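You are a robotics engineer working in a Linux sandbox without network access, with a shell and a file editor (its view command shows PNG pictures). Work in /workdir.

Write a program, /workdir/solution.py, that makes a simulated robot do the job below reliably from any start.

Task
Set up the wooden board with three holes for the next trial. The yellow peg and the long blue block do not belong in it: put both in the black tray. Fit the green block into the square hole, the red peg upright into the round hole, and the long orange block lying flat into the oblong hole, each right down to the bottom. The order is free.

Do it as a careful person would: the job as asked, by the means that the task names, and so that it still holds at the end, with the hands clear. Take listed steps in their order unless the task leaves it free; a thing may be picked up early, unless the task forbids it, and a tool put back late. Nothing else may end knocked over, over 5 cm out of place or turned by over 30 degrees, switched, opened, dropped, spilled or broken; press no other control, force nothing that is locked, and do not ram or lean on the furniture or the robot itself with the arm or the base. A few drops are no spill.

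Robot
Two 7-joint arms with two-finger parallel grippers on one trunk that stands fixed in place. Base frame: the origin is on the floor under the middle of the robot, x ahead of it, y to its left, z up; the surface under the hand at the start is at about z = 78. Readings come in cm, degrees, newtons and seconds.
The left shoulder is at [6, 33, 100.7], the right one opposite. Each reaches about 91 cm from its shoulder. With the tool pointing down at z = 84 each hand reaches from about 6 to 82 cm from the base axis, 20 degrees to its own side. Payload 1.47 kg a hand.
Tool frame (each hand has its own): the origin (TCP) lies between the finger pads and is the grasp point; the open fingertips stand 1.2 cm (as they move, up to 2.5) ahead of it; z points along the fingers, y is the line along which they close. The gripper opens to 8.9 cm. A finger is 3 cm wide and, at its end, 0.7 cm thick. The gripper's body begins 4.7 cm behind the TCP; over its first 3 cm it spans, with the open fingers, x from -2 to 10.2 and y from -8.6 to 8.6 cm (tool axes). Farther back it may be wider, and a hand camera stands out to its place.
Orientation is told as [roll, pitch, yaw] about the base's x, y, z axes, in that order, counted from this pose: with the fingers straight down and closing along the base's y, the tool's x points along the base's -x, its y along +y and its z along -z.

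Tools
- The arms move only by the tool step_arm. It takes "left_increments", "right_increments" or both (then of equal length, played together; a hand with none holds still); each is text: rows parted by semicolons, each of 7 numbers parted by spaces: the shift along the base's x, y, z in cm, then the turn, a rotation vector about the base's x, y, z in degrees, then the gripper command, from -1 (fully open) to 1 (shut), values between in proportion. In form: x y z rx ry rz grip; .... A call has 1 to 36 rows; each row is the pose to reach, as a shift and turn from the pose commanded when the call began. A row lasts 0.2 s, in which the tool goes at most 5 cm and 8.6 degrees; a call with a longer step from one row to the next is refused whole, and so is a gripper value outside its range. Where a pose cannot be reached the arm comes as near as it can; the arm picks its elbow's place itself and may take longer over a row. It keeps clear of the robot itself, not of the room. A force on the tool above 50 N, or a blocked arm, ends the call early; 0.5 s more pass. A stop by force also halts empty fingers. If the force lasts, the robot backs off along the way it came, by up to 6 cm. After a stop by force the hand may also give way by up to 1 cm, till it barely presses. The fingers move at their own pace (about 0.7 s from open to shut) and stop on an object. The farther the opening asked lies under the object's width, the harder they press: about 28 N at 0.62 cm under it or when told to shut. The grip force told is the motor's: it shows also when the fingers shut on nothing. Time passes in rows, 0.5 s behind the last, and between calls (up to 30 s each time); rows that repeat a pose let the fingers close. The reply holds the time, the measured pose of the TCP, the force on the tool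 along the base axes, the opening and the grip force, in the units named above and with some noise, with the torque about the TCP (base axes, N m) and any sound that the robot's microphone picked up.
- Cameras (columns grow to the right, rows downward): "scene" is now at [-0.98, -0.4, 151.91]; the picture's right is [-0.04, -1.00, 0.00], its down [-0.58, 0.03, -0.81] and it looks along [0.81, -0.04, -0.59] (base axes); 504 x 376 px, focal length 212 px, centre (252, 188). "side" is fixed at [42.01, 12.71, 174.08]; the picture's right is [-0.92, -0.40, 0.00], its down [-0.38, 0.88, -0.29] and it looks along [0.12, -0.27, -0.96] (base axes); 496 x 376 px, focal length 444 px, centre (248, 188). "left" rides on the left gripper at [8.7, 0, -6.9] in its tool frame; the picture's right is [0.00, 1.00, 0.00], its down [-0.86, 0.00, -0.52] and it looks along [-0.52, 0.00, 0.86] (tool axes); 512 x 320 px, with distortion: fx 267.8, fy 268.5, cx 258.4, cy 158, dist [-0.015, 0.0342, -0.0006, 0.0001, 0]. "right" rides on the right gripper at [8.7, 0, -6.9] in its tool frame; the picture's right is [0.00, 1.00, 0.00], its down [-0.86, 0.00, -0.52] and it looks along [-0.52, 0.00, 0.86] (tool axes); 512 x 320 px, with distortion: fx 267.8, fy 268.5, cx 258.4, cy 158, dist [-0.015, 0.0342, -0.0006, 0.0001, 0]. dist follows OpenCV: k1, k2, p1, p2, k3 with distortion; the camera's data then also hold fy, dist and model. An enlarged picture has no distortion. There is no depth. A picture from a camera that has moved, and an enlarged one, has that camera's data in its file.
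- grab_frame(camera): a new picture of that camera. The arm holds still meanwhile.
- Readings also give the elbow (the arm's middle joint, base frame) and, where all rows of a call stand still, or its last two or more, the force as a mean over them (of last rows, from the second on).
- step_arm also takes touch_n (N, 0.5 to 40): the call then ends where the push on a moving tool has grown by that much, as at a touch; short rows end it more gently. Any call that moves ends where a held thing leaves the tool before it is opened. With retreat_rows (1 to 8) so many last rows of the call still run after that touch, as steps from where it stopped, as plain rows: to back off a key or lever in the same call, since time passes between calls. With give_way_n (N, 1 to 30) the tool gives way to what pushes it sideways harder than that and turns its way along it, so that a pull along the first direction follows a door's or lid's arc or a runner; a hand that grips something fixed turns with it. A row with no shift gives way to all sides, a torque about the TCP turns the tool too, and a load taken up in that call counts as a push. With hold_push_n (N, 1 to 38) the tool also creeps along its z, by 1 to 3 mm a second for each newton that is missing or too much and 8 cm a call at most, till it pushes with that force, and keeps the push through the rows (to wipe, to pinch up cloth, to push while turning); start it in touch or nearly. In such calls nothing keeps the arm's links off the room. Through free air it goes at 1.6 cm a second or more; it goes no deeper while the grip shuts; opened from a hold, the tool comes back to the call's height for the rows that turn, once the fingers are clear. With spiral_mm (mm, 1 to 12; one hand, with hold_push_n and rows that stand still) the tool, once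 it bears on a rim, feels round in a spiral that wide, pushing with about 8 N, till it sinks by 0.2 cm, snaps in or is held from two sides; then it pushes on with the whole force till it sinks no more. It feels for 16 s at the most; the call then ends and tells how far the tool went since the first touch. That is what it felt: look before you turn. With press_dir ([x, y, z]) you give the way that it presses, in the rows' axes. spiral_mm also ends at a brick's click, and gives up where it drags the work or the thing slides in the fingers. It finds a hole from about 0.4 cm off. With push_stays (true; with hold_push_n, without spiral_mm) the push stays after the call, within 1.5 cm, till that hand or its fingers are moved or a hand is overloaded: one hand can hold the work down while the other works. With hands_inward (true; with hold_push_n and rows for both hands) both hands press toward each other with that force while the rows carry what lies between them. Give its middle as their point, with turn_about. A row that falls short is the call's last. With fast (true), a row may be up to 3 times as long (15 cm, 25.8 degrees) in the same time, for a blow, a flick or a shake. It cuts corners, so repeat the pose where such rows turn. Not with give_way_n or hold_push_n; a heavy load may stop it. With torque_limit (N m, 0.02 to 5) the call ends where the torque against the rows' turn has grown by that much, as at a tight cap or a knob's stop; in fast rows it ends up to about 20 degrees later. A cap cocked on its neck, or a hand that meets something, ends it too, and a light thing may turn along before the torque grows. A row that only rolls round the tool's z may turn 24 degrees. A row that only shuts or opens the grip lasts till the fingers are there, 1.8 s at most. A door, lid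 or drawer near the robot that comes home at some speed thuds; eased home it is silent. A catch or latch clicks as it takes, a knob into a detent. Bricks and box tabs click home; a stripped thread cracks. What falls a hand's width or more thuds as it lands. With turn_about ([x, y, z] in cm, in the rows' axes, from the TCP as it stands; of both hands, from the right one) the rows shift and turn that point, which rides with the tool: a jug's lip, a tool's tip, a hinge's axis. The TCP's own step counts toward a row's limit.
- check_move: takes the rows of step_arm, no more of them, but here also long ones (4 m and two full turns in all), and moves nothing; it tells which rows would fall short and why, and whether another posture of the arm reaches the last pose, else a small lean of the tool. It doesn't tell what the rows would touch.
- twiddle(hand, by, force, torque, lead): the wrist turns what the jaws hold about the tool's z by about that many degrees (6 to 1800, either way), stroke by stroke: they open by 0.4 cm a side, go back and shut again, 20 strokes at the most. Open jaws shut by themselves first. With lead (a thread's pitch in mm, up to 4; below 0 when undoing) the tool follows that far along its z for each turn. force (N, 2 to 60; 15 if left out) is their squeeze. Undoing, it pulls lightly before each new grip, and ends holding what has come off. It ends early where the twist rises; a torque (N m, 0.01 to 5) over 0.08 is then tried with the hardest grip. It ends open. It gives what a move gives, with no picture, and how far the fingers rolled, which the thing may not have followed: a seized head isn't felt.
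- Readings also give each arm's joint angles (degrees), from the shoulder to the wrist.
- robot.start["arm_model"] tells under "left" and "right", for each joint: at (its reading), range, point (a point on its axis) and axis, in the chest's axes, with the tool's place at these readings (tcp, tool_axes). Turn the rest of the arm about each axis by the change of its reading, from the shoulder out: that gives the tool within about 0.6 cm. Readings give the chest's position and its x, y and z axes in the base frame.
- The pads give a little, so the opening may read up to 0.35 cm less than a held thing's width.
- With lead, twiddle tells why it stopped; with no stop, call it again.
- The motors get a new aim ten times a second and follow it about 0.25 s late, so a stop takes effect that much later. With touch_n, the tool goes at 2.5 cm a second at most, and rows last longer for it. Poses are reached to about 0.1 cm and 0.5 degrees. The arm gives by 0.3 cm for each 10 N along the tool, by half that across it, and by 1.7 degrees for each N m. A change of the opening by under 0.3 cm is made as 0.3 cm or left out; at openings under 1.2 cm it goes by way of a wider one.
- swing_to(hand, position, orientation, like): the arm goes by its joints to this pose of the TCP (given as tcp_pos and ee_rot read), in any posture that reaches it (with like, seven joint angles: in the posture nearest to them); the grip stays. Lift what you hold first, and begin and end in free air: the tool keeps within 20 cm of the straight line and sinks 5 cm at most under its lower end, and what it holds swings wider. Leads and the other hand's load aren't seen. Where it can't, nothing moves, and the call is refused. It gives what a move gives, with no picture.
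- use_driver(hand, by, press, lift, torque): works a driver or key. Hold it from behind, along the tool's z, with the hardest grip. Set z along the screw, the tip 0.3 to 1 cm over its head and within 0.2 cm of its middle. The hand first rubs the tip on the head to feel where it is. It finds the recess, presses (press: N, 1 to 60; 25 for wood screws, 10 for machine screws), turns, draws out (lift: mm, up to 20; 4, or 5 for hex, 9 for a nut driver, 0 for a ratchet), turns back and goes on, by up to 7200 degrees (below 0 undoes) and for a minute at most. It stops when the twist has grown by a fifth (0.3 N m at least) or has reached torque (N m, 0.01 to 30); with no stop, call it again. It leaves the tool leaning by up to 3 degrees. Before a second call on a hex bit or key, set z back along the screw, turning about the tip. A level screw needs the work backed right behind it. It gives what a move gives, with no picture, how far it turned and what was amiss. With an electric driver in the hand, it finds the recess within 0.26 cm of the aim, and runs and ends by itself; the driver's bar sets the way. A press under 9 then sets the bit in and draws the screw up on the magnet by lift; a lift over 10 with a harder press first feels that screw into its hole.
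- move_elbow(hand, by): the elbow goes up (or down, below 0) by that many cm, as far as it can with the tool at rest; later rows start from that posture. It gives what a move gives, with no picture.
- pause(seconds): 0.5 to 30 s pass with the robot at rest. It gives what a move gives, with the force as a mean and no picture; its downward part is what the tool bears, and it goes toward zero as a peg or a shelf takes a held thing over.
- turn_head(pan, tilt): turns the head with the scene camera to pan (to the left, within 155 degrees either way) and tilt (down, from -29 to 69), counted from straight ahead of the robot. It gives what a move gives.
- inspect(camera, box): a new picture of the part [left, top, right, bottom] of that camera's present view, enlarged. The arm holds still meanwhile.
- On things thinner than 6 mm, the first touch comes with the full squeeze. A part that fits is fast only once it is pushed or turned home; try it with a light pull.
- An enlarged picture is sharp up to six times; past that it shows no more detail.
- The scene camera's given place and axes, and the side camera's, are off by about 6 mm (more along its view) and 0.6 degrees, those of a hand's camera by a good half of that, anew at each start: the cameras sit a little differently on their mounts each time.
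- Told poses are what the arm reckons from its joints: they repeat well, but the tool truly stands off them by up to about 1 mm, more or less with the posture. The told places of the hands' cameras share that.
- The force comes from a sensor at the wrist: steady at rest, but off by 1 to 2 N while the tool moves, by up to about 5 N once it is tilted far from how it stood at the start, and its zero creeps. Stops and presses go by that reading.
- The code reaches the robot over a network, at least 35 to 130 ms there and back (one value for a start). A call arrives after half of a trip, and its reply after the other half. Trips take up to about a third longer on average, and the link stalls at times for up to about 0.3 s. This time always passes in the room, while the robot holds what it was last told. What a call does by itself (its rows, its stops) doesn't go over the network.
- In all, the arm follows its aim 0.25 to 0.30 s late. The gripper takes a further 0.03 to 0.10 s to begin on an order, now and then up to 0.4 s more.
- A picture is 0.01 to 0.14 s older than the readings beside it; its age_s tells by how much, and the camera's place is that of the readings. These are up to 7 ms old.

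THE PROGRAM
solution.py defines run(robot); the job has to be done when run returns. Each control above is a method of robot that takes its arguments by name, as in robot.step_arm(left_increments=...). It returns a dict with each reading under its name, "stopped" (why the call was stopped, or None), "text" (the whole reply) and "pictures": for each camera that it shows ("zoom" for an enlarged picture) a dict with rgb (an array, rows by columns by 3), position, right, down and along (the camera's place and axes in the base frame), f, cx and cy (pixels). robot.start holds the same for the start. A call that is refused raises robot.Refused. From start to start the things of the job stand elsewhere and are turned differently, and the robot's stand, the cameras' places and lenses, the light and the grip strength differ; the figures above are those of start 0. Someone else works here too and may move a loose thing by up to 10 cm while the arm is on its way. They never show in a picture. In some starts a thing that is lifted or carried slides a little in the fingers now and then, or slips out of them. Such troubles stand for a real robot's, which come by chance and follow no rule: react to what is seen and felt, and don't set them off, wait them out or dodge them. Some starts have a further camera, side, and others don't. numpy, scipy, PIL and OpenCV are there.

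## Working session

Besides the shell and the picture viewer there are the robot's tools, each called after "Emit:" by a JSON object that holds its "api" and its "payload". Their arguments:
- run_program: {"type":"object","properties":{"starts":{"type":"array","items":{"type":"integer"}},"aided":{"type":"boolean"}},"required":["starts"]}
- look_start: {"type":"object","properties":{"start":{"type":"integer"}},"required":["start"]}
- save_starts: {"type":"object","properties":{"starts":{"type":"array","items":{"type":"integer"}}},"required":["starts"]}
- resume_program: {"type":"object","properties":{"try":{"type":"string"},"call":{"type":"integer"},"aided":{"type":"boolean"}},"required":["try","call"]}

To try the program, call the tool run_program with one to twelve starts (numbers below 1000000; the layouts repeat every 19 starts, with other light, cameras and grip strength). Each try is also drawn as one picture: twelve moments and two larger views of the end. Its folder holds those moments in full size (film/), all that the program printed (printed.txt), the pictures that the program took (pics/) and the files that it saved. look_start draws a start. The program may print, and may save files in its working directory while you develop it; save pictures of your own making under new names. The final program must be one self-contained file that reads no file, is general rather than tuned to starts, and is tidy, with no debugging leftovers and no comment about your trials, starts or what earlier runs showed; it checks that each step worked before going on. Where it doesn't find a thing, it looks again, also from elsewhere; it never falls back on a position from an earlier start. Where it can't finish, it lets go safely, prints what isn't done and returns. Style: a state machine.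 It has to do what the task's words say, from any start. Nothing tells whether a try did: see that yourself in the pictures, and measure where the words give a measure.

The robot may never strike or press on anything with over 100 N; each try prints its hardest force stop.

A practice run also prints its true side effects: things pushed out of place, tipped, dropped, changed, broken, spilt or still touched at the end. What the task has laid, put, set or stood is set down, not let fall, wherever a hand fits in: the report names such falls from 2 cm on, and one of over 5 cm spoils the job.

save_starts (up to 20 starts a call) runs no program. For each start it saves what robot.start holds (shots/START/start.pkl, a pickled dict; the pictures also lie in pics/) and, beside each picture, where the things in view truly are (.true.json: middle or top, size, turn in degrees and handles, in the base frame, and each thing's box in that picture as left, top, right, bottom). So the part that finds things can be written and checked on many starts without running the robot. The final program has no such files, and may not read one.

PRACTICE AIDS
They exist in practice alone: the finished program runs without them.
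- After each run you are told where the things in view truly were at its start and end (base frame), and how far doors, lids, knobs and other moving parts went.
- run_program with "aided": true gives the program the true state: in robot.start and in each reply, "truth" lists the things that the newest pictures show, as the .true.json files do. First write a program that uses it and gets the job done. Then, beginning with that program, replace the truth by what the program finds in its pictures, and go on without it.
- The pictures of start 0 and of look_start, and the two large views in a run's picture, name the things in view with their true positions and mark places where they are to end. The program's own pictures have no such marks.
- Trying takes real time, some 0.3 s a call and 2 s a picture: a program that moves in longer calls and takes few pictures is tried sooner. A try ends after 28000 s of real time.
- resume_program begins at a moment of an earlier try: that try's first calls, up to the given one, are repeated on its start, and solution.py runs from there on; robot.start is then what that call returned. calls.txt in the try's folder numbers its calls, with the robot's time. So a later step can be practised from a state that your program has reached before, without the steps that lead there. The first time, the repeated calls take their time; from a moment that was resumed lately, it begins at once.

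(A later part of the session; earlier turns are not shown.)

Emit:
{"api": "run_program", "payload": {"starts": [400,401,402,403,404,405,406]}}

```text
start 400: the program ran to its end; ended at 319 s after 184 calls; force stops 0; side effects: none; picture: runs/022_start400/film.png
truly, at the start (base frame, cm): round peg middle [50.0, 13.3, 81.8], turned 180.0 degrees; tray top [67.5, 17.6, 78.4], turned 20.0 degrees; long blue block middle [50.0, 1.2, 81.8], turned 180.0 degrees; green block middle [65.4, -37.4, 79.5], turned 42.0 degrees; square hole top [50.0, 13.3, 78.8], turned 180.0 degrees; round peg middle [69.9, 30.1, 81.0], turned -108.0 degrees; round hole top [50.0, 8.0, 78.8], turned 180.0 degrees; long orange block middle [56.5, -12.6, 79.5], turned 35.0 degrees; oblong hole top [50.0, 1.2, 78.8], turned 180.0 degrees; long red block middle [60.2, -23.9, 79.5], turned 180.0 degrees; fitting board middle [50.0, 6.5, 79.3], turned 180.0 degrees; long red block middle [60.2, -33.9, 79.5], turned -179.0 degrees; purple block middle [70.2, -23.4, 79.5], turned 178.0 degrees; sorting tray middle [67.5, 17.6, 79.6], turned 20.0 degrees; purple block middle [80.0, -23.1, 79.5], turned 179.0 degrees
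truly, at the end (base frame, cm): round peg middle [63.7, 17.2, 81.4], turned -175.0 degrees; tray top [67.5, 17.6, 78.4], turned 20.0 degrees; long blue block middle [71.4, 17.8, 81.4], turned -175.0 degrees; green block middle [49.8, 13.2, 80.3], turned 90.0 degrees; square hole top [50.0, 13.3, 78.8], turned 180.0 degrees; round peg middle [50.0, 8.0, 81.8], turned -110.0 degrees; round hole top [50.0, 8.0, 78.8], turned 180.0 degrees; long orange block middle [50.0, 1.0, 80.3], turned 0.0 degrees; oblong hole top [50.0, 1.2, 78.8], turned 180.0 degrees; block scale tare button middle [49.9, 46.5, 79.9], slid to -0.0 (shut 0.0, open 0.2); block scale middle [58.5, 52.0, 78.9], turned -90.0 degrees; long red block middle [60.2, -33.9, 79.5], turned -179.0 degrees
truly, parts that move: block scale tare button slides from 0 (shut) to 2 (open) mm: -0 at the start, -0 to -0 on the way, -0 at the end; scale power button slides from 0 (shut) to 2 (open) mm: -0 at the start, -0 to -0 on the way, -0 at the end; block box lid turns from 0 (shut) to 104 (open) degrees: -0 at the start, -0 to -0 on the way, -0 at the end; turntable platter turns from 0 (shut) to 360 (open) degrees: 0 at the start, 0 to 0 on the way, 0 at the end
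All five pieces are in place.

start 401: the program ran to its end; ended at 319 s after 184 calls; force stops 0; side effects: none; picture: runs/022_start401/film.png
truly, at the start (base frame, cm): round peg middle [42.8, 11.8, 81.8], turned -180.0 degrees; tray top [65.1, 4.8, 78.4], turned -25.0 degrees; long blue block middle [42.8, -0.3, 81.8], turned -180.0 degrees; green block middle [59.2, -35.8, 79.5], turned 89.0 degrees; square hole top [42.8, 11.8, 78.8], turned -180.0 degrees; round peg middle [56.6, 27.7, 81.0], turned 15.0 degrees; round hole top [42.8, 6.5, 78.8], turned -180.0 degrees; long orange block middle [45.4, -13.2, 79.5], turned -64.0 degrees; oblong hole top [42.8, -0.3, 78.8], turned -180.0 degrees; fitting board middle [42.8, 5.0, 79.3], turned -180.0 degrees; long red block middle [53.0, -25.4, 79.5], turned -180.0 degrees; long red block middle [53.0, -35.4, 79.5], turned -179.0 degrees; block scale tare button middle [49.9, 41.5, 79.9], slid to -0.0 (shut 0.0, open 0.2); purple block middle [63.0, -24.9, 79.5], turned 178.0 degrees; sorting tray middle [65.1, 4.8, 79.6], turned -25.0 degrees
truly, at the end (base frame, cm): round peg middle [61.4, 5.4, 81.4], turned -175.0 degrees; tray top [65.1, 4.8, 78.4], turned -25.0 degrees; long blue block middle [68.1, 2.4, 81.4], turned 170.0 degrees; green block middle [42.8, 11.8, 80.3], turned 90.0 degrees; square hole top [42.8, 11.8, 78.8], turned 180.0 degrees; round peg middle [42.9, 6.5, 81.8], turned 14.0 degrees; round hole top [42.8, 6.5, 78.8], turned 180.0 degrees; long orange block middle [42.8, -0.2, 80.3], turned 1.0 degrees; oblong hole top [42.8, -0.3, 78.8], turned 180.0 degrees; scale power button middle [49.9, 52.5, 80.1], slid to -0.0 (shut 0.0, open 0.2); block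 scale tare button middle [49.9, 41.5, 79.9], slid to -0.0 (shut 0.0, open 0.2); block scale middle [58.5, 47.0, 78.9], turned -90.0 degrees; long red block middle [53.0, -35.4, 79.5], turned -179.0 degrees; orange block middle [62.8, -44.6, 79.5], turned -179.0 degrees
truly, parts that move: block scale tare button slides from 0 (shut) to 2 (open) mm: -0 at the start, -0 to -0 on the way, -0 at the end; scale power button slides from 0 (shut) to 2 (open) mm: -0 at the start, -0 to -0 on the way, -0 at the end; timer reset button slides from 0 (shut) to 3 (open) mm: -0 at the start, -0 to -0 on the way, -0 at the end; timer stop button slides from 0 (shut) to 3 (open) mm: -0 at the start, -0 to -0 on the way, -0 at the end; timer start button slides from 0 (shut) to 3 (open) mm: -0 at the start, -0 to -0 on the way, -0 at the end; block box lid turns from 0 (shut) to 104 (open) degrees: -0 at the start, -0 to -0 on the way, -0 at the end
All five pieces are in place.

start 402: the program ran to its end; ended at 311 s after 184 calls; force stops 0; side effects: none; picture: runs/022_start402/film.png
truly, at the start (base frame, cm): round peg middle [54.6, 16.8, 81.8], turned 180.0 degrees; tray top [70.8, 18.2, 78.4], turned 105.0 degrees; long blue block middle [54.6, 4.7, 81.8], turned 180.0 degrees; green block middle [68.5, -37.8, 79.5], turned 74.0 degrees; square hole top [54.6, 16.8, 78.8], turned 180.0 degrees; round peg middle [67.1, 32.2, 81.0], turned 2.0 degrees; round hole top [54.6, 11.5, 78.8], turned 180.0 degrees; long orange block middle [58.7, -7.3, 79.5], turned -18.0 degrees; oblong hole top [54.6, 4.7, 78.8], turned 180.0 degrees; fitting board middle [54.6, 10.0, 79.3], turned 180.0 degrees; long red block middle [64.8, -20.4, 79.5],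 turned 180.0 degrees; long red block middle [64.8, -30.4, 79.5], turned -179.0 degrees; sorting tray middle [70.8, 18.2, 79.6], turned 105.0 degrees; purple block middle [74.8, -19.9, 79.5], turned 178.0 degrees; block scale tare button middle [64.9, 46.5, 79.9], slid to -0.0 (shut 0.0, open 0.2)
truly, at the end (base frame, cm): round peg middle [69.0, 21.3, 81.4], turned -180.0 degrees; tray top [70.8, 18.2, 78.4], turned 105.0 degrees; long blue block middle [71.0, 14.4, 81.4], turned -179.0 degrees; green block middle [54.4, 16.6, 80.3], turned 90.0 degrees; square hole top [54.6, 16.8, 78.8], turned 180.0 degrees; round peg middle [54.6, 11.5, 81.8], turned 3.0 degrees; round hole top [54.6, 11.5, 78.8], turned 180.0 degrees; long orange block middle [54.5, 4.7, 80.3], turned 1.0 degrees; oblong hole top [54.6, 4.7, 78.8], turned 180.0 degrees; scale power button middle [64.9, 57.5, 80.1], slid to -0.0 (shut 0.0, open 0.2); block scale tare button middle [64.9, 46.5, 79.9], slid to -0.0 (shut 0.0, open 0.2)
truly, parts that move: block scale tare button slides from 0 (shut) to 2 (open) mm: -0 at the start, -0 to -0 on the way, -0 at the end; scale power button slides from 0 (shut) to 2 (open) mm: -0 at the start, -0 to -0 on the way, -0 at the end; block box lid turns from 0 (shut) to 104 (open) degrees: -0 at the start, -0 to -0 on the way, -0 at the end
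All five pieces are in place.

start 403: the program ran to its end; ended at 319 s after 184 calls; force stops 0; side effects: none; picture: runs/022_start403/film.png
truly, at the start (base frame, cm): round peg middle [50.0, 2.7, 81.8], turned -180.0 degrees; tray top [67.5, 11.7, 78.4], turned 91.0 degrees; long blue block middle [50.0, -9.4, 81.8], turned -180.0 degrees; green block middle [65.2, -40.8, 79.5], turned -56.0 degrees; square hole top [50.0, 2.7, 78.8], turned -180.0 degrees; round peg middle [64.6, 23.7, 81.0], turned 96.0 degrees; round hole top [50.0, -2.6, 78.8], turned -180.0 degrees; long orange block middle [57.3, -22.5, 79.5], turned -107.0 degrees; oblong hole top [50.0, -9.4, 78.8], turned -180.0 degrees; fitting board middle [50.0, -4.1, 79.3], turned -180.0 degrees; sorting tray middle [67.5, 11.7, 79.6], turned 91.0 degrees; block scale tare button middle [49.9, 41.5, 79.9], slid to -0.0 (shut 0.0, open 0.2); long red block middle [60.2, -34.5, 79.5], turned -180.0 degrees
truly, at the end (base frame, cm): round peg middle [66.7, 8.0, 81.4], turned -179.0 degrees; tray top [67.5, 11.7, 78.4], turned 91.0 degrees; long blue block middle [66.5, 15.2, 81.4], turned -179.0 degrees; green block middle [49.9, 2.5, 80.3], turned -90.0 degrees; square hole top [50.0, 2.7, 78.8], turned -180.0 degrees; round peg middle [49.9, -2.7, 81.8], turned 96.0 degrees; round hole top [50.0, -2.6, 78.8], turned -180.0 degrees; long orange block middle [50.1, -9.5, 80.3], turned 1.0 degrees; oblong hole top [50.0, -9.4, 78.8], turned -180.0 degrees; block scale tare button middle [49.9, 41.5, 79.9], slid to -0.0 (shut 0.0, open 0.2); block scale middle [58.5, 47.0, 78.9], turned -90.0 degrees; long red block middle [60.2, -44.5, 79.5], turned -179.0 degrees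; long red block middle [60.2, -34.5, 79.5], turned -180.0 degrees
truly, parts that move: block scale tare button slides from 0 (shut) to 2 (open) mm: -0 at the start, -0 to -0 on the way, -0 at the end; scale power button slides from 0 (shut) to 2 (open) mm: -0 at the start, -0 to -0 on the way, -0 at the end; timer reset button slides from 0 (shut) to 3 (open) mm: -0 at the start, -0 to -0 on the way, -0 at the end; timer stop button slides from 0 (shut) to 3 (open) mm: -0 at the start, -0 to -0 on the way, -0 at the end; block box lid turns from 0 (shut) to 104 (open) degrees: -0 at the start, -0 to -0 on the way, -0 at the end; timer start button slides from 0 (shut) to 3 (open) mm: -0 at the start, -0 to -0 on the way, -0 at the end
All five pieces are in place.

start 404: the program ran to its end; ended at 310 s after 184 calls; force stops 0; side effects: none; picture: runs/022_start404/film.png
truly, at the start (base frame, cm): round peg middle [50.0, 11.6, 81.8], turned 180.0 degrees; tray top [66.8, 12.2, 78.4], turned -10.0 degrees; long blue block middle [50.0, -0.5, 81.8], turned 180.0 degrees; green block middle [78.0, -33.9, 79.5], turned 137.0 degrees; square hole top [50.0, 11.6, 78.8], turned 180.0 degrees; round peg middle [69.7, 25.7, 81.0], turned 158.0 degrees; round hole top [50.0, 6.3, 78.8], turned 180.0 degrees; long orange block middle [58.8, -18.2, 79.5], turned -106.0 degrees; oblong hole top [50.0, -0.5, 78.8], turned 180.0 degrees; fitting board middle [50.0, 4.8, 79.3], turned 180.0 degrees; long red block middle [60.2, -25.6, 79.5], turned 180.0 degrees; long red block middle [60.2, -35.6, 79.5], turned -179.0 degrees
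truly, at the end (base frame, cm): round peg middle [63.1, 11.8, 81.4], turned -175.0 degrees; tray top [66.8, 12.2, 78.4], turned -10.0 degrees; long blue block middle [70.6, 12.4, 81.4], turned 170.0 degrees; green block middle [50.0, 11.6, 80.3], turned 180.0 degrees; square hole top [50.0, 11.6, 78.8], turned -180.0 degrees; round peg middle [50.0, 6.2, 81.8], turned 156.0 degrees; round hole top [50.0, 6.3, 78.8], turned -180.0 degrees; long orange block middle [50.0, -0.5, 80.3], turned 0.0 degrees; oblong hole top [50.0, -0.5, 78.8], turned -180.0 degrees; scale power button middle [49.9, 57.5, 80.1], slid to -0.0 (shut 0.0, open 0.2); block scale tare button middle [49.9, 46.5, 79.9], slid to -0.0 (shut 0.0, open 0.2); block scale middle [58.5, 52.0, 78.9], turned -90.0 degrees; long red block middle [60.2, -35.6, 79.5], turned -179.0 degrees
truly, parts that move: scale power button slides from 0 (shut) to 2 (open) mm: -0 at the start, -0 to -0 on the way, -0 at the end; block scale tare button slides from 0 (shut) to 2 (open) mm: -0 at the start, -0 to -0 on the way, -0 at the end; timer reset button slides from 0 (shut) to 3 (open) mm: -0 at the start, -0 to -0 on the way, -0 at the end; timer stop button slides from 0 (shut) to 3 (open) mm: -0 at the start, -0 to -0 on the way, -0 at the end; timer start button slides from 0 (shut) to 3 (open) mm: -0 at the start, -0 to -0 on the way, -0 at the end; block box lid turns from 0 (shut) to 104 (open) degrees: -0 at the start, -0 to -0 on the way, -0 at the end
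All five pieces are in place.

start 405: the program ran to its end; ended at 305 s after 186 calls; force stops 0; side effects: none; picture: runs/022_start405/film.png
truly, at the start (base frame, cm): round peg middle [50.0, 10.4, 81.8], turned 180.0 degrees; tray top [65.3, 1.1, 78.4], turned -7.0 degrees; long blue block middle [50.0, -1.7, 81.8], turned 180.0 degrees; green block middle [68.1, -40.6, 79.5], turned -70.0 degrees; square hole top [50.0, 10.4, 78.8], turned 180.0 degrees; round peg middle [75.5, 20.1, 81.0], turned -117.0 degrees; round hole top [50.0, 5.1, 78.8], turned 180.0 degrees; long orange block middle [52.1, -20.4, 79.5], turned 158.0 degrees; oblong hole top [50.0, -1.7, 78.8], turned 180.0 degrees; fitting board middle [50.0, 3.6, 79.3], turned 180.0 degrees; long red block middle [60.2, -26.8, 79.5], turned 180.0 degrees; long red block middle [60.2, -36.8, 79.5], turned -179.0 degrees; sorting tray middle [65.3, 1.1, 79.6], turned -7.0 degrees; block scale tare button middle [49.9, 46.5, 79.9], slid to -0.0 (shut 0.0, open 0.2); purple block middle [70.2, -26.3, 79.5], turned 178.0 degrees
truly, at the end (base frame, cm): round peg middle [61.8, 2.5, 81.4], turned -172.0 degrees; tray top [65.3, 1.1, 78.4], turned -7.0 degrees; long blue block middle [69.0, 0.6, 81.4], turned 173.0 degrees; green block middle [50.0, 10.4, 80.3], turned -90.0 degrees; square hole top [50.0, 10.4, 78.8], turned 180.0 degrees; round peg middle [50.1, 5.0, 81.8], turned -116.0 degrees; round hole top [50.0, 5.1, 78.8], turned 180.0 degrees; long orange block middle [50.1, -1.7, 80.3], turned 180.0 degrees; oblong hole top [50.0, -1.7, 78.8], turned 180.0 degrees; scale power button middle [49.9, 57.5, 80.1], slid to -0.0 (shut 0.0, open 0.2); block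 scale tare button middle [49.9, 46.5, 79.9], slid to -0.0 (shut 0.0, open 0.2); block scale middle [58.5, 52.0, 78.9], turned -90.0 degrees; long red block middle [60.2, -36.8, 79.5], turned -179.0 degrees
truly, parts that move: block scale tare button slides from 0 (shut) to 2 (open) mm: -0 at the start, -0 to -0 on the way, -0 at the end; scale power button slides from 0 (shut) to 2 (open) mm: -0 at the start, -0 to -0 on the way, -0 at the end; timer start button slides from 0 (shut) to 3 (open) mm: -0 at the start, -0 to -0 on the way, -0 at the end; block box lid turns from 0 (shut) to 104 (open) degrees: -0 at the start, -0 to -0 on the way, -0 at the end; timer reset button slides from 0 (shut) to 3 (open) mm: -0 at the start, -0 to -0 on the way, -0 at the end; timer stop button slides from 0 (shut) to 3 (open) mm: -0 at the start, -0 to -0 on the way, -0 at the end
All five pieces are in place.

start 406: the program ran to its end; ended at 306 s after 185 calls; force stops 0; side effects: none; picture: runs/022_start406/film.png
truly, at the start (base frame, cm): round peg middle [53.6, 11.8, 81.8], turned 180.0 degrees; tray top [68.2, -4.6, 78.4], turned -105.0 degrees; long blue block middle [53.6, -0.3, 81.8], turned 180.0 degrees; green block middle [69.1, -27.1, 79.5], turned -6.0 degrees; square hole top [53.6, 11.8, 78.8], turned 180.0 degrees; round peg middle [73.1, 17.4, 81.0], turned -128.0 degrees; round hole top [53.6, 6.5, 78.8], turned 180.0 degrees; long orange block middle [55.2, -23.1, 79.5], turned 164.0 degrees; oblong hole top [53.6, -0.3, 78.8], turned 180.0 degrees; fitting board middle [53.6, 5.0, 79.3], turned 180.0 degrees; block scale tare button middle [49.9, 41.5, 79.9], slid to -0.0 (shut 0.0, open 0.2); sorting tray middle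 [68.2, -4.6, 79.6], turned -105.0 degrees; block scale middle [58.5, 47.0, 78.9], turned -90.0 degrees; scale power button middle [49.9, 52.5, 80.1], slid to -0.0 (shut 0.0, open 0.2); long red block middle [63.8, -25.4, 79.5], turned 180.0 degrees
truly, at the end (base frame, cm): round peg middle [68.3, -0.8, 81.4], turned 176.0 degrees; tray top [68.2, -4.6, 78.4], turned -105.0 degrees; long blue block middle [66.4, -7.6, 81.4], turned -180.0 degrees; green block middle [53.4, 11.8, 80.3], turned 0.0 degrees; square hole top [53.6, 11.8, 78.8], turned 180.0 degrees; round peg middle [53.7, 6.4, 81.8], turned -128.0 degrees; round hole top [53.6, 6.5, 78.8], turned 180.0 degrees; long orange block middle [53.6, -0.3, 80.3], turned 180.0 degrees; oblong hole top [53.6, -0.3, 78.8], turned 180.0 degrees; scale power button middle [49.9, 52.5, 80.1], slid to -0.0 (shut 0.0, open 0.2); block scale tare button middle [49.9, 41.5, 79.9], slid to -0.0 (shut 0.0, open 0.2); block scale middle [58.5, 47.0, 78.9], turned -90.0 degrees
truly, parts that move: block scale tare button slides from 0 (shut) to 2 (open) mm: -0 at the start, -0 to -0 on the way, -0 at the end; scale power button slides from 0 (shut) to 2 (open) mm: -0 at the start, -0 to -0 on the way, -0 at the end; block box lid turns from 0 (shut) to 104 (open) degrees: -0 at the start, -0 to -0 on the way, -0 at the end; timer reset button slides from 0 (shut) to 3 (open) mm: -0 at the start, -0 to -0 on the way, -0 at the end; timer stop button slides from 0 (shut) to 3 (open) mm: -0 at the start, -0 to -0 on the way, -0 at the end; timer start button slides from 0 (shut) to 3 (open) mm: -0 at the start, -0 to -0 on the way, -0 at the end
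All five pieces are in place.
```

View /workdir/runs/022_start406/film.png

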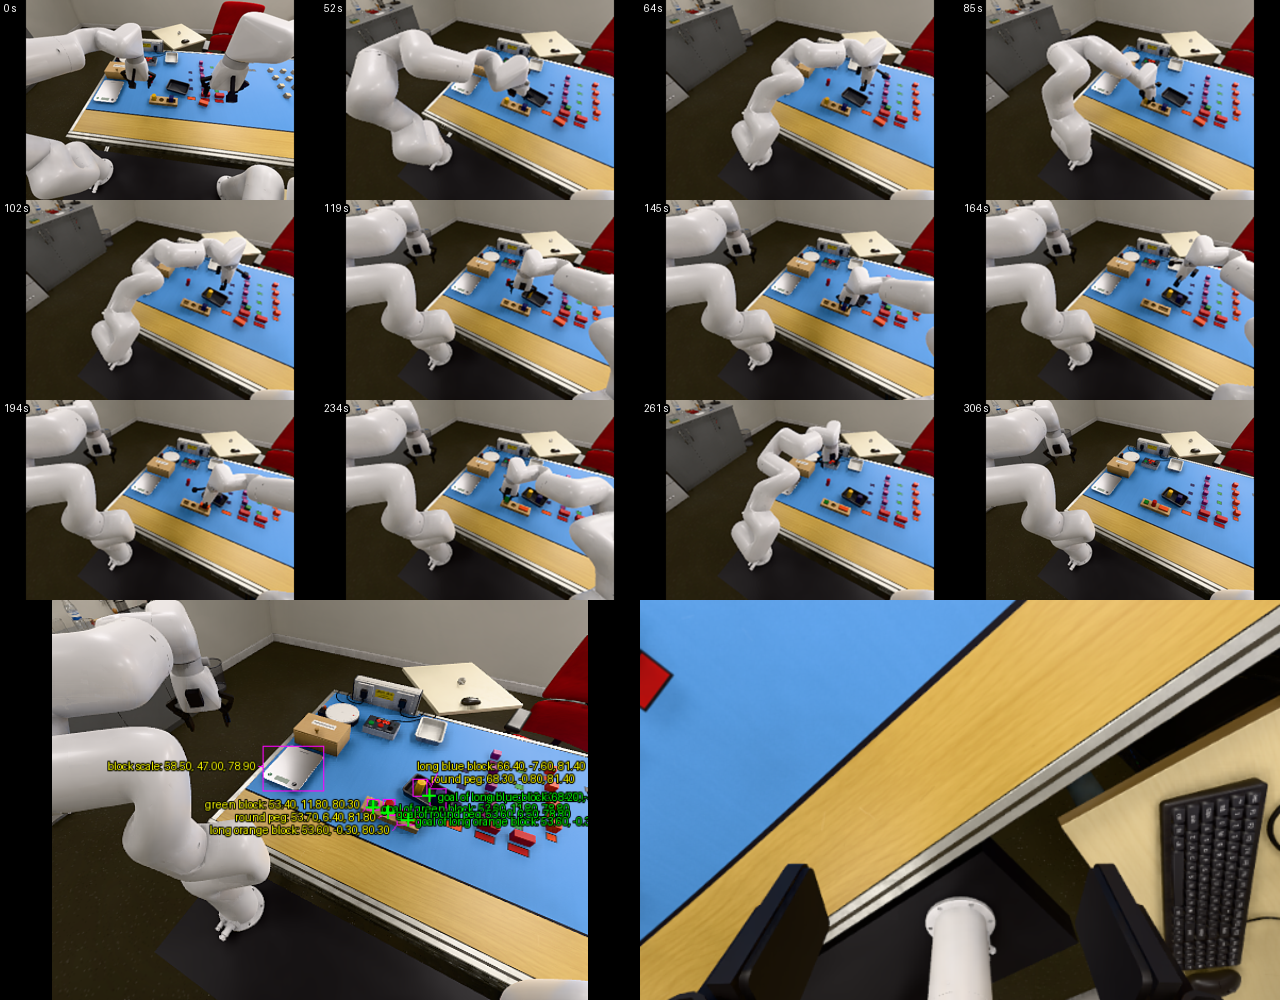

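Emit:
{"api": "run_program", "payload": {"starts": [407,408,409,410,411,412]}}

```text
start 407: the program ran to its end; ended at 371 s after 201 calls; force stops 0; side effects: none; picture: runs/023_start407/film.png
truly, at the start (base frame, cm): round peg middle [40.0, 16.8, 81.8], turned -180.0 degrees; tray top [62.4, 3.9, 78.4], turned 95.0 degrees; long blue block middle [40.0, 4.7, 81.8], turned -180.0 degrees; green block middle [63.8, -25.8, 79.5], turned -123.0 degrees; square hole top [40.0, 16.8, 78.8], turned -180.0 degrees; round peg middle [67.9, 32.5, 81.0], turned 58.0 degrees; round hole top [40.0, 11.5, 78.8], turned -180.0 degrees; long orange block middle [43.3, -7.5, 79.5], turned 103.0 degrees; oblong hole top [40.0, 4.7, 78.8], turned -180.0 degrees; fitting board middle [40.0, 10.0, 79.3], turned -180.0 degrees; long red block middle [50.2, -20.4, 79.5], turned -180.0 degrees; long red block middle [50.2, -30.4, 79.5], turned -179.0 degrees; purple block middle [60.2, -19.9, 79.5], turned 178.0 degrees; sorting tray middle [62.4, 3.9, 79.6], turned 95.0 degrees
truly, at the end (base frame, cm): round peg middle [61.1, 7.4, 81.4], turned -176.0 degrees; tray top [62.4, 3.9, 78.4], turned 95.0 degrees; long blue block middle [61.8, 0.2, 81.4], turned 169.0 degrees; green block middle [40.0, 16.7, 80.3], turned -91.0 degrees; square hole top [40.0, 16.8, 78.8], turned -180.0 degrees; round peg middle [40.1, 11.5, 81.8], turned 57.0 degrees; round hole top [40.0, 11.5, 78.8], turned -180.0 degrees; long orange block middle [40.0, 4.7, 80.3], turned 180.0 degrees; oblong hole top [40.0, 4.7, 78.8], turned -180.0 degrees; scale power button middle [54.9, 57.5, 80.1], slid to -0.0 (shut 0.0, open 0.2); block scale tare button middle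 [54.9, 46.5, 79.9], slid to -0.0 (shut 0.0, open 0.2); block scale middle [63.5, 52.0, 78.9], turned -90.0 degrees; orange block middle [60.0, -39.6, 79.5], turned -179.0 degrees; long red block middle [50.2, -30.4, 79.5], turned -179.0 degrees
truly, parts that move: scale power button slides from 0 (shut) to 2 (open) mm: -0 at the start, -0 to -0 on the way, -0 at the end; block scale tare button slides from 0 (shut) to 2 (open) mm: -0 at the start, -0 to -0 on the way, -0 at the end; block box lid turns from 0 (shut) to 104 (open) degrees: -0 at the start, -0 to -0 on the way, -0 at the end; timer start button slides from 0 (shut) to 3 (open) mm: -0 at the start, -0 to -0 on the way, -0 at the end; turntable platter turns from 0 (shut) to 360 (open) degrees: 0 at the start, 0 to 0 on the way, 0 at the end; timer stop button slides from 0 (shut) to 3 (open) mm: -0 at the start, -0 to -0 on the way, -0 at the end
All five pieces are in place.

start 408: the program ran to its end; ended at 331 s after 184 calls; force stops 0; side effects: none; picture: runs/023_start408/film.png
truly, at the start (base frame, cm): round peg middle [50.0, 2.7, 81.8], turned 180.0 degrees; tray top [66.1, 4.2, 78.4], turned -65.0 degrees; long blue block middle [50.0, -9.4, 81.8], turned 180.0 degrees; green block middle [65.5, -40.9, 79.5], turned -160.0 degrees; square hole top [50.0, 2.7, 78.8], turned 180.0 degrees; round peg middle [73.3, 17.6, 81.0], turned 57.0 degrees; round hole top [50.0, -2.6, 78.8], turned 180.0 degrees; long orange block middle [63.6, -21.2, 79.5], turned 148.0 degrees; oblong hole top [50.0, -9.4, 78.8], turned 180.0 degrees; long red block middle [60.2, -34.5, 79.5], turned 180.0 degrees; long red block middle [60.2, -44.5, 79.5], turned -179.0 degrees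; fitting board middle [50.0, -4.1, 79.3], turned 180.0 degrees; block scale tare button middle [49.9, 36.5, 79.9], slid to -0.0 (shut 0.0, open 0.2); purple block middle [70.2, -34.0, 79.5], turned 178.0 degrees; sorting tray middle [66.1, 4.2, 79.6], turned -65.0 degrees
truly, at the end (base frame, cm): round peg middle [63.6, 7.3, 81.4], turned 174.0 degrees; tray top [66.1, 4.2, 78.4], turned -65.0 degrees; long blue block middle [66.8, 0.3, 81.4], turned -170.0 degrees; green block middle [50.2, 2.7, 80.3], turned -180.0 degrees; square hole top [50.0, 2.7, 78.8], turned 180.0 degrees; round peg middle [50.1, -2.6, 81.8], turned 55.0 degrees; round hole top [50.0, -2.6, 78.8], turned 180.0 degrees; long orange block middle [49.9, -9.5, 80.3], turned 178.0 degrees; oblong hole top [50.0, -9.4, 78.8], turned 180.0 degrees; scale power button middle [49.9, 47.5, 80.1], slid to -0.0 (shut 0.0, open 0.2); block scale tare button middle [49.9, 36.5, 79.9], slid to -0.0 (shut 0.0, open 0.2); long red block middle [60.2, -44.5, 79.5], turned -179.0 degrees; block scale middle [58.5, 42.0, 78.9], turned -90.0 degrees; orange block middle [70.0, -53.7, 79.5], turned -179.0 degrees; long red block middle [60.2, -34.5, 79.5], turned 180.0 degrees
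truly, parts that move: block scale tare button slides from 0 (shut) to 2 (open) mm: -0 at the start, -0 to -0 on the way, -0 at the end; scale power button slides from 0 (shut) to 2 (open) mm: -0 at the start, -0 to -0 on the way, -0 at the end; timer reset button slides from 0 (shut) to 3 (open) mm: -0 at the start, -0 to -0 on the way, -0 at the end; timer stop button slides from 0 (shut) to 3 (open) mm: -0 at the start, -0 to -0 on the way, -0 at the end; block box lid turns from 0 (shut) to 104 (open) degrees: -0 at the start, -0 to -0 on the way, -0 at the end; timer start button slides from 0 (shut) to 3 (open) mm: -0 at the start, -0 to -0 on the way, -0 at the end
All five pieces are in place.

start 409: the program ran to its end; ended at 324 s after 184 calls; force stops 0; side effects: none; picture: runs/023_start409/film.png
truly, at the start (base frame, cm): round peg middle [55.0, -4.3, 81.8], turned 180.0 degrees; tray top [74.9, -3.7, 78.4], turned 146.0 degrees; long blue block middle [55.0, -16.4, 81.8], turned 180.0 degrees; green block middle [77.6, -48.4, 79.5], turned 26.0 degrees; square hole top [55.0, -4.3, 78.8], turned 180.0 degrees; round peg middle [72.2, 16.0, 81.0], turned 25.0 degrees; round hole top [55.0, -9.6, 78.8], turned 180.0 degrees; long orange block middle [58.4, -25.6, 79.5], turned -136.0 degrees; oblong hole top [55.0, -16.4, 78.8], turned 180.0 degrees; fitting board middle [55.0, -11.1, 79.3], turned 180.0 degrees; long red block middle [65.2, -41.5, 79.5], turned 180.0 degrees; long red block middle [65.2, -51.5, 79.5], turned -179.0 degrees; purple block middle [75.2, -41.0, 79.5], turned 178.0 degrees; block scale tare button middle [54.9, 36.5, 79.9], slid to -0.0 (shut 0.0, open 0.2)
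truly, at the end (base frame, cm): round peg middle [71.5, -2.5, 81.4], turned 176.0 degrees; tray top [74.9, -3.7, 78.4], turned 146.0 degrees; long blue block middle [77.4, -6.6, 81.4], turned -169.0 degrees; green block middle [54.8, -4.4, 80.3], turned 0.0 degrees; square hole top [55.0, -4.3, 78.8], turned 180.0 degrees; round peg middle [55.0, -9.6, 81.8], turned 24.0 degrees; round hole top [55.0, -9.6, 78.8], turned 180.0 degrees; long orange block middle [55.2, -16.4, 80.3], turned 180.0 degrees; oblong hole top [55.0, -16.4, 78.8], turned 180.0 degrees; scale power button middle [54.9, 47.5, 80.1], slid to -0.0 (shut 0.0, open 0.2); long red block middle [65.2, -51.5, 79.5], turned -179.0 degrees; block scale tare button middle [54.9, 36.5, 79.9], slid to -0.0 (shut 0.0, open 0.2); block scale middle [63.5, 42.0, 78.9], turned -90.0 degrees; long red block middle [65.2, -41.5, 79.5], turned 180.0 degrees
truly, parts that move: block scale tare button slides from 0 (shut) to 2 (open) mm: -0 at the start, -0 to -0 on the way, -0 at the end; scale power button slides from 0 (shut) to 2 (open) mm: -0 at the start, -0 to -0 on the way, -0 at the end; timer reset button slides from 0 (shut) to 3 (open) mm: -0 at the start, -0 to -0 on the way, -0 at the end; timer stop button slides from 0 (shut) to 3 (open) mm: -0 at the start, -0 to -0 on the way, -0 at the end; block box lid turns from 0 (shut) to 104 (open) degrees: -0 at the start, -0 to -0 on the way, -0 at the end; timer start button slides from 0 (shut) to 3 (open) mm: -0 at the start, -0 to -0 on the way, -0 at the end
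All five pieces are in place.

start 410: the program ran to its end; ended at 326 s after 185 calls; force stops 0; side effects: none; picture: runs/023_start410/film.png
truly, at the start (base frame, cm): round peg middle [43.4, 11.8, 81.8], turned 180.0 degrees; tray top [61.0, 17.9, 78.4], turned 160.0 degrees; long blue block middle [43.4, -0.3, 81.8], turned 180.0 degrees; green block middle [64.3, -32.2, 79.5], turned -23.0 degrees; square hole top [43.4, 11.8, 78.8], turned 180.0 degrees; round peg middle [59.8, 29.1, 81.0], turned -58.0 degrees; round hole top [43.4, 6.5, 78.8], turned 180.0 degrees; long orange block middle [54.1, -10.8, 79.5], turned 136.0 degrees; oblong hole top [43.4, -0.3, 78.8], turned 180.0 degrees; fitting board middle [43.4, 5.0, 79.3], turned 180.0 degrees; long red block middle [53.6, -25.4, 79.5], turned 180.0 degrees; sorting tray middle [61.0, 17.9, 79.6], turned 160.0 degrees; long red block middle [53.6, -35.4, 79.5], turned -179.0 degrees; purple block middle [63.6, -24.9, 79.5], turned 178.0 degrees; block scale tare button middle [49.9, 41.5, 79.9], slid to -0.0 (shut 0.0, open 0.2)
truly, at the end (base frame, cm): round peg middle [57.2, 18.1, 81.4], turned 174.0 degrees; tray top [61.0, 17.9, 78.4], turned 160.0 degrees; long blue block middle [64.1, 15.7, 81.4], turned 175.0 degrees; green block middle [43.4, 11.9, 80.3], turned 0.0 degrees; square hole top [43.4, 11.8, 78.8], turned -180.0 degrees; round peg middle [43.4, 6.5, 81.8], turned -57.0 degrees; round hole top [43.4, 6.5, 78.8], turned -180.0 degrees; long orange block middle [43.4, -0.4, 80.3], turned -178.0 degrees; oblong hole top [43.4, -0.3, 78.8], turned -180.0 degrees; scale power button middle [49.9, 52.5, 80.1], slid to -0.0 (shut 0.0, open 0.2);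 block scale tare button middle [49.9, 41.5, 79.9], slid to -0.0 (shut 0.0, open 0.2); block scale middle [58.5, 47.0, 78.9], turned -90.0 degrees; long red block middle [53.6, -35.4, 79.5], turned -179.0 degrees; orange block middle [63.4, -44.6, 79.5], turned -179.0 degrees
truly, parts that move: block scale tare button slides from 0 (shut) to 2 (open) mm: -0 at the start, -0 to -0 on the way, -0 at the end; scale power button slides from 0 (shut) to 2 (open) mm: -0 at the start, -0 to -0 on the way, -0 at the end; block box lid turns from 0 (shut) to 104 (open) degrees: -0 at the start, -0 to -0 on the way, -0 at the end; timer reset button slides from 0 (shut) to 3 (open) mm: -0 at the start, -0 to -0 on the way, -0 at the end; timer stop button slides from 0 (shut) to 3 (open) mm: -0 at the start, -0 to -0 on the way, -0 at the end; timer start button slides from 0 (shut) to 3 (open) mm: -0 at the start, -0 to -0 on the way, -0 at the end
All five pieces are in place.

start 411: the program ran to its end; ended at 306 s after 170 calls; force stops 0; side effects: none; picture: runs/023_start411/film.png
truly, at the start (base frame, cm): round peg middle [50.0, -1.9, 81.8], turned 180.0 degrees; tray top [67.6, -16.7, 78.4], turned 110.0 degrees; long blue block middle [50.0, -14.0, 81.8], turned 180.0 degrees; green block middle [65.2, -42.3, 79.5], turned -119.0 degrees; square hole top [50.0, -1.9, 78.8], turned 180.0 degrees; round peg middle [71.8, 3.6, 81.0], turned 32.0 degrees; round hole top [50.0, -7.2, 78.8], turned 180.0 degrees; long orange block middle [52.2, -26.3, 79.5], turned 14.0 degrees; oblong hole top [50.0, -14.0, 78.8], turned 180.0 degrees; fitting board middle [50.0, -8.7, 79.3], turned 180.0 degrees; block scale tare button middle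 [49.9, 31.5, 79.9], slid to -0.0 (shut 0.0, open 0.2)
truly, at the end (base frame, cm): round peg middle [65.5, -13.6, 81.4], turned -174.0 degrees; tray top [67.6, -16.7, 78.4], turned 110.0 degrees; long blue block middle [68.1, -20.4, 81.4], turned -175.0 degrees; green block middle [49.8, -1.8, 80.3], turned -90.0 degrees; square hole top [50.0, -1.9, 78.8], turned 180.0 degrees; round peg middle [50.0, -7.1, 81.8], turned 32.0 degrees; round hole top [50.0, -7.2, 78.8], turned 180.0 degrees; long orange block middle [49.9, -14.0, 80.3], turned -1.0 degrees; oblong hole top [50.0, -14.0, 78.8], turned 180.0 degrees; scale power button middle [49.9, 42.5, 80.1], slid to -0.0 (shut 0.0, open 0.2); long red block middle [60.2, -49.1, 79.5], turned -179.0 degrees; block scale tare button middle [49.9, 31.5, 79.9], slid to -0.0 (shut 0.0, open 0.2); long red block middle [60.2, -39.1, 79.5], turned 180.0 degrees; block scale middle [58.5, 37.0, 78.9], turned -90.0 degrees; orange block middle [70.0, -58.3, 79.5], turned -179.0 degrees
truly, parts that move: block scale tare button slides from 0 (shut) to 2 (open) mm: -0 at the start, -0 to -0 on the way, -0 at the end; scale power button slides from 0 (shut) to 2 (open) mm: -0 at the start, -0 to -0 on the way, -0 at the end; timer reset button slides from 0 (shut) to 3 (open) mm: -0 at the start, -0 to -0 on the way, -0 at the end; timer stop button slides from 0 (shut) to 3 (open) mm: -0 at the start, -0 to -0 on the way, -0 at the end; timer start button slides from 0 (shut) to 3 (open) mm: -0 at the start, -0 to -0 on the way, -0 at the end; block box lid turns from 0 (shut) to 104 (open) degrees: -0 at the start, -0 to -0 on the way, -0 at the end
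All five pieces are in place.

start 412: the program ran to its end; ended at 301 s after 184 calls; force stops 0; side effects: none; picture: runs/023_start412/film.png
truly, at the start (base frame, cm): round peg middle [50.0, -3.7, 81.8], turned 180.0 degrees; tray top [68.7, -4.4, 78.4], turned 121.0 degrees; long blue block middle [50.0, -15.8, 81.8], turned 180.0 degrees; green block middle [73.7, -49.8, 79.5], turned -14.0 degrees; square hole top [50.0, -3.7, 78.8], turned 180.0 degrees; round peg middle [67.6, 19.0, 81.0], turned 172.0 degrees; round hole top [50.0, -9.0, 78.8], turned 180.0 degrees; long orange block middle [63.2, -23.0, 79.5], turned -145.0 degrees; oblong hole top [50.0, -15.8, 78.8], turned 180.0 degrees; fitting board middle [50.0, -10.5, 79.3], turned 180.0 degrees; block scale tare button middle [49.9, 36.5, 79.9], slid to -0.0 (shut 0.0, open 0.2); long red block middle [60.2, -40.9, 79.5], turned 180.0 degrees; sorting tray middle [68.7, -4.4, 79.6], turned 121.0 degrees; block scale middle [58.5, 42.0, 78.9], turned -90.0 degrees; long red block middle [60.2, -50.9, 79.5], turned -179.0 degrees; purple block middle [70.2, -40.4, 79.5], turned 178.0 degrees
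truly, at the end (base frame, cm): round peg middle [66.0, -1.8, 81.4], turned -177.0 degrees; tray top [68.7, -4.4, 78.4], turned 121.0 degrees; long blue block middle [69.7, -8.0, 81.4], turned -179.0 degrees; green block middle [50.1, -3.7, 80.3], turned 0.0 degrees; square hole top [50.0, -3.7, 78.8], turned 180.0 degrees; round peg middle [50.0, -9.0, 81.8], turned 174.0 degrees; round hole top [50.0, -9.0, 78.8], turned 180.0 degrees; long orange block middle [50.0, -15.9, 80.3], turned 179.0 degrees; oblong hole top [50.0, -15.8, 78.8], turned 180.0 degrees; long red block middle [60.2, -50.9, 79.5], turned -179.0 degrees; block scale tare button middle [49.9, 36.5, 79.9], slid to -0.0 (shut 0.0, open 0.2); block scale middle [58.5, 42.0, 78.9], turned -90.0 degrees; long red block middle [60.2, -40.9, 79.5], turned 180.0 degrees; orange block middle [70.0, -60.1, 79.5], turned -179.0 degrees
truly, parts that move: block scale tare button slides from 0 (shut) to 2 (open) mm: -0 at the start, -0 to -0 on the way, -0 at the end; scale power button slides from 0 (shut) to 2 (open) mm: -0 at the start, -0 to -0 on the way, -0 at the end; block box lid turns from 0 (shut) to 104 (open) degrees: -0 at the start, -0 to -0 on the way, -0 at the end; turntable platter turns from 0 (shut) to 360 (open) degrees: 0 at the start, 0 to 0 on the way, 0 at the end
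All five pieces are in place.
```

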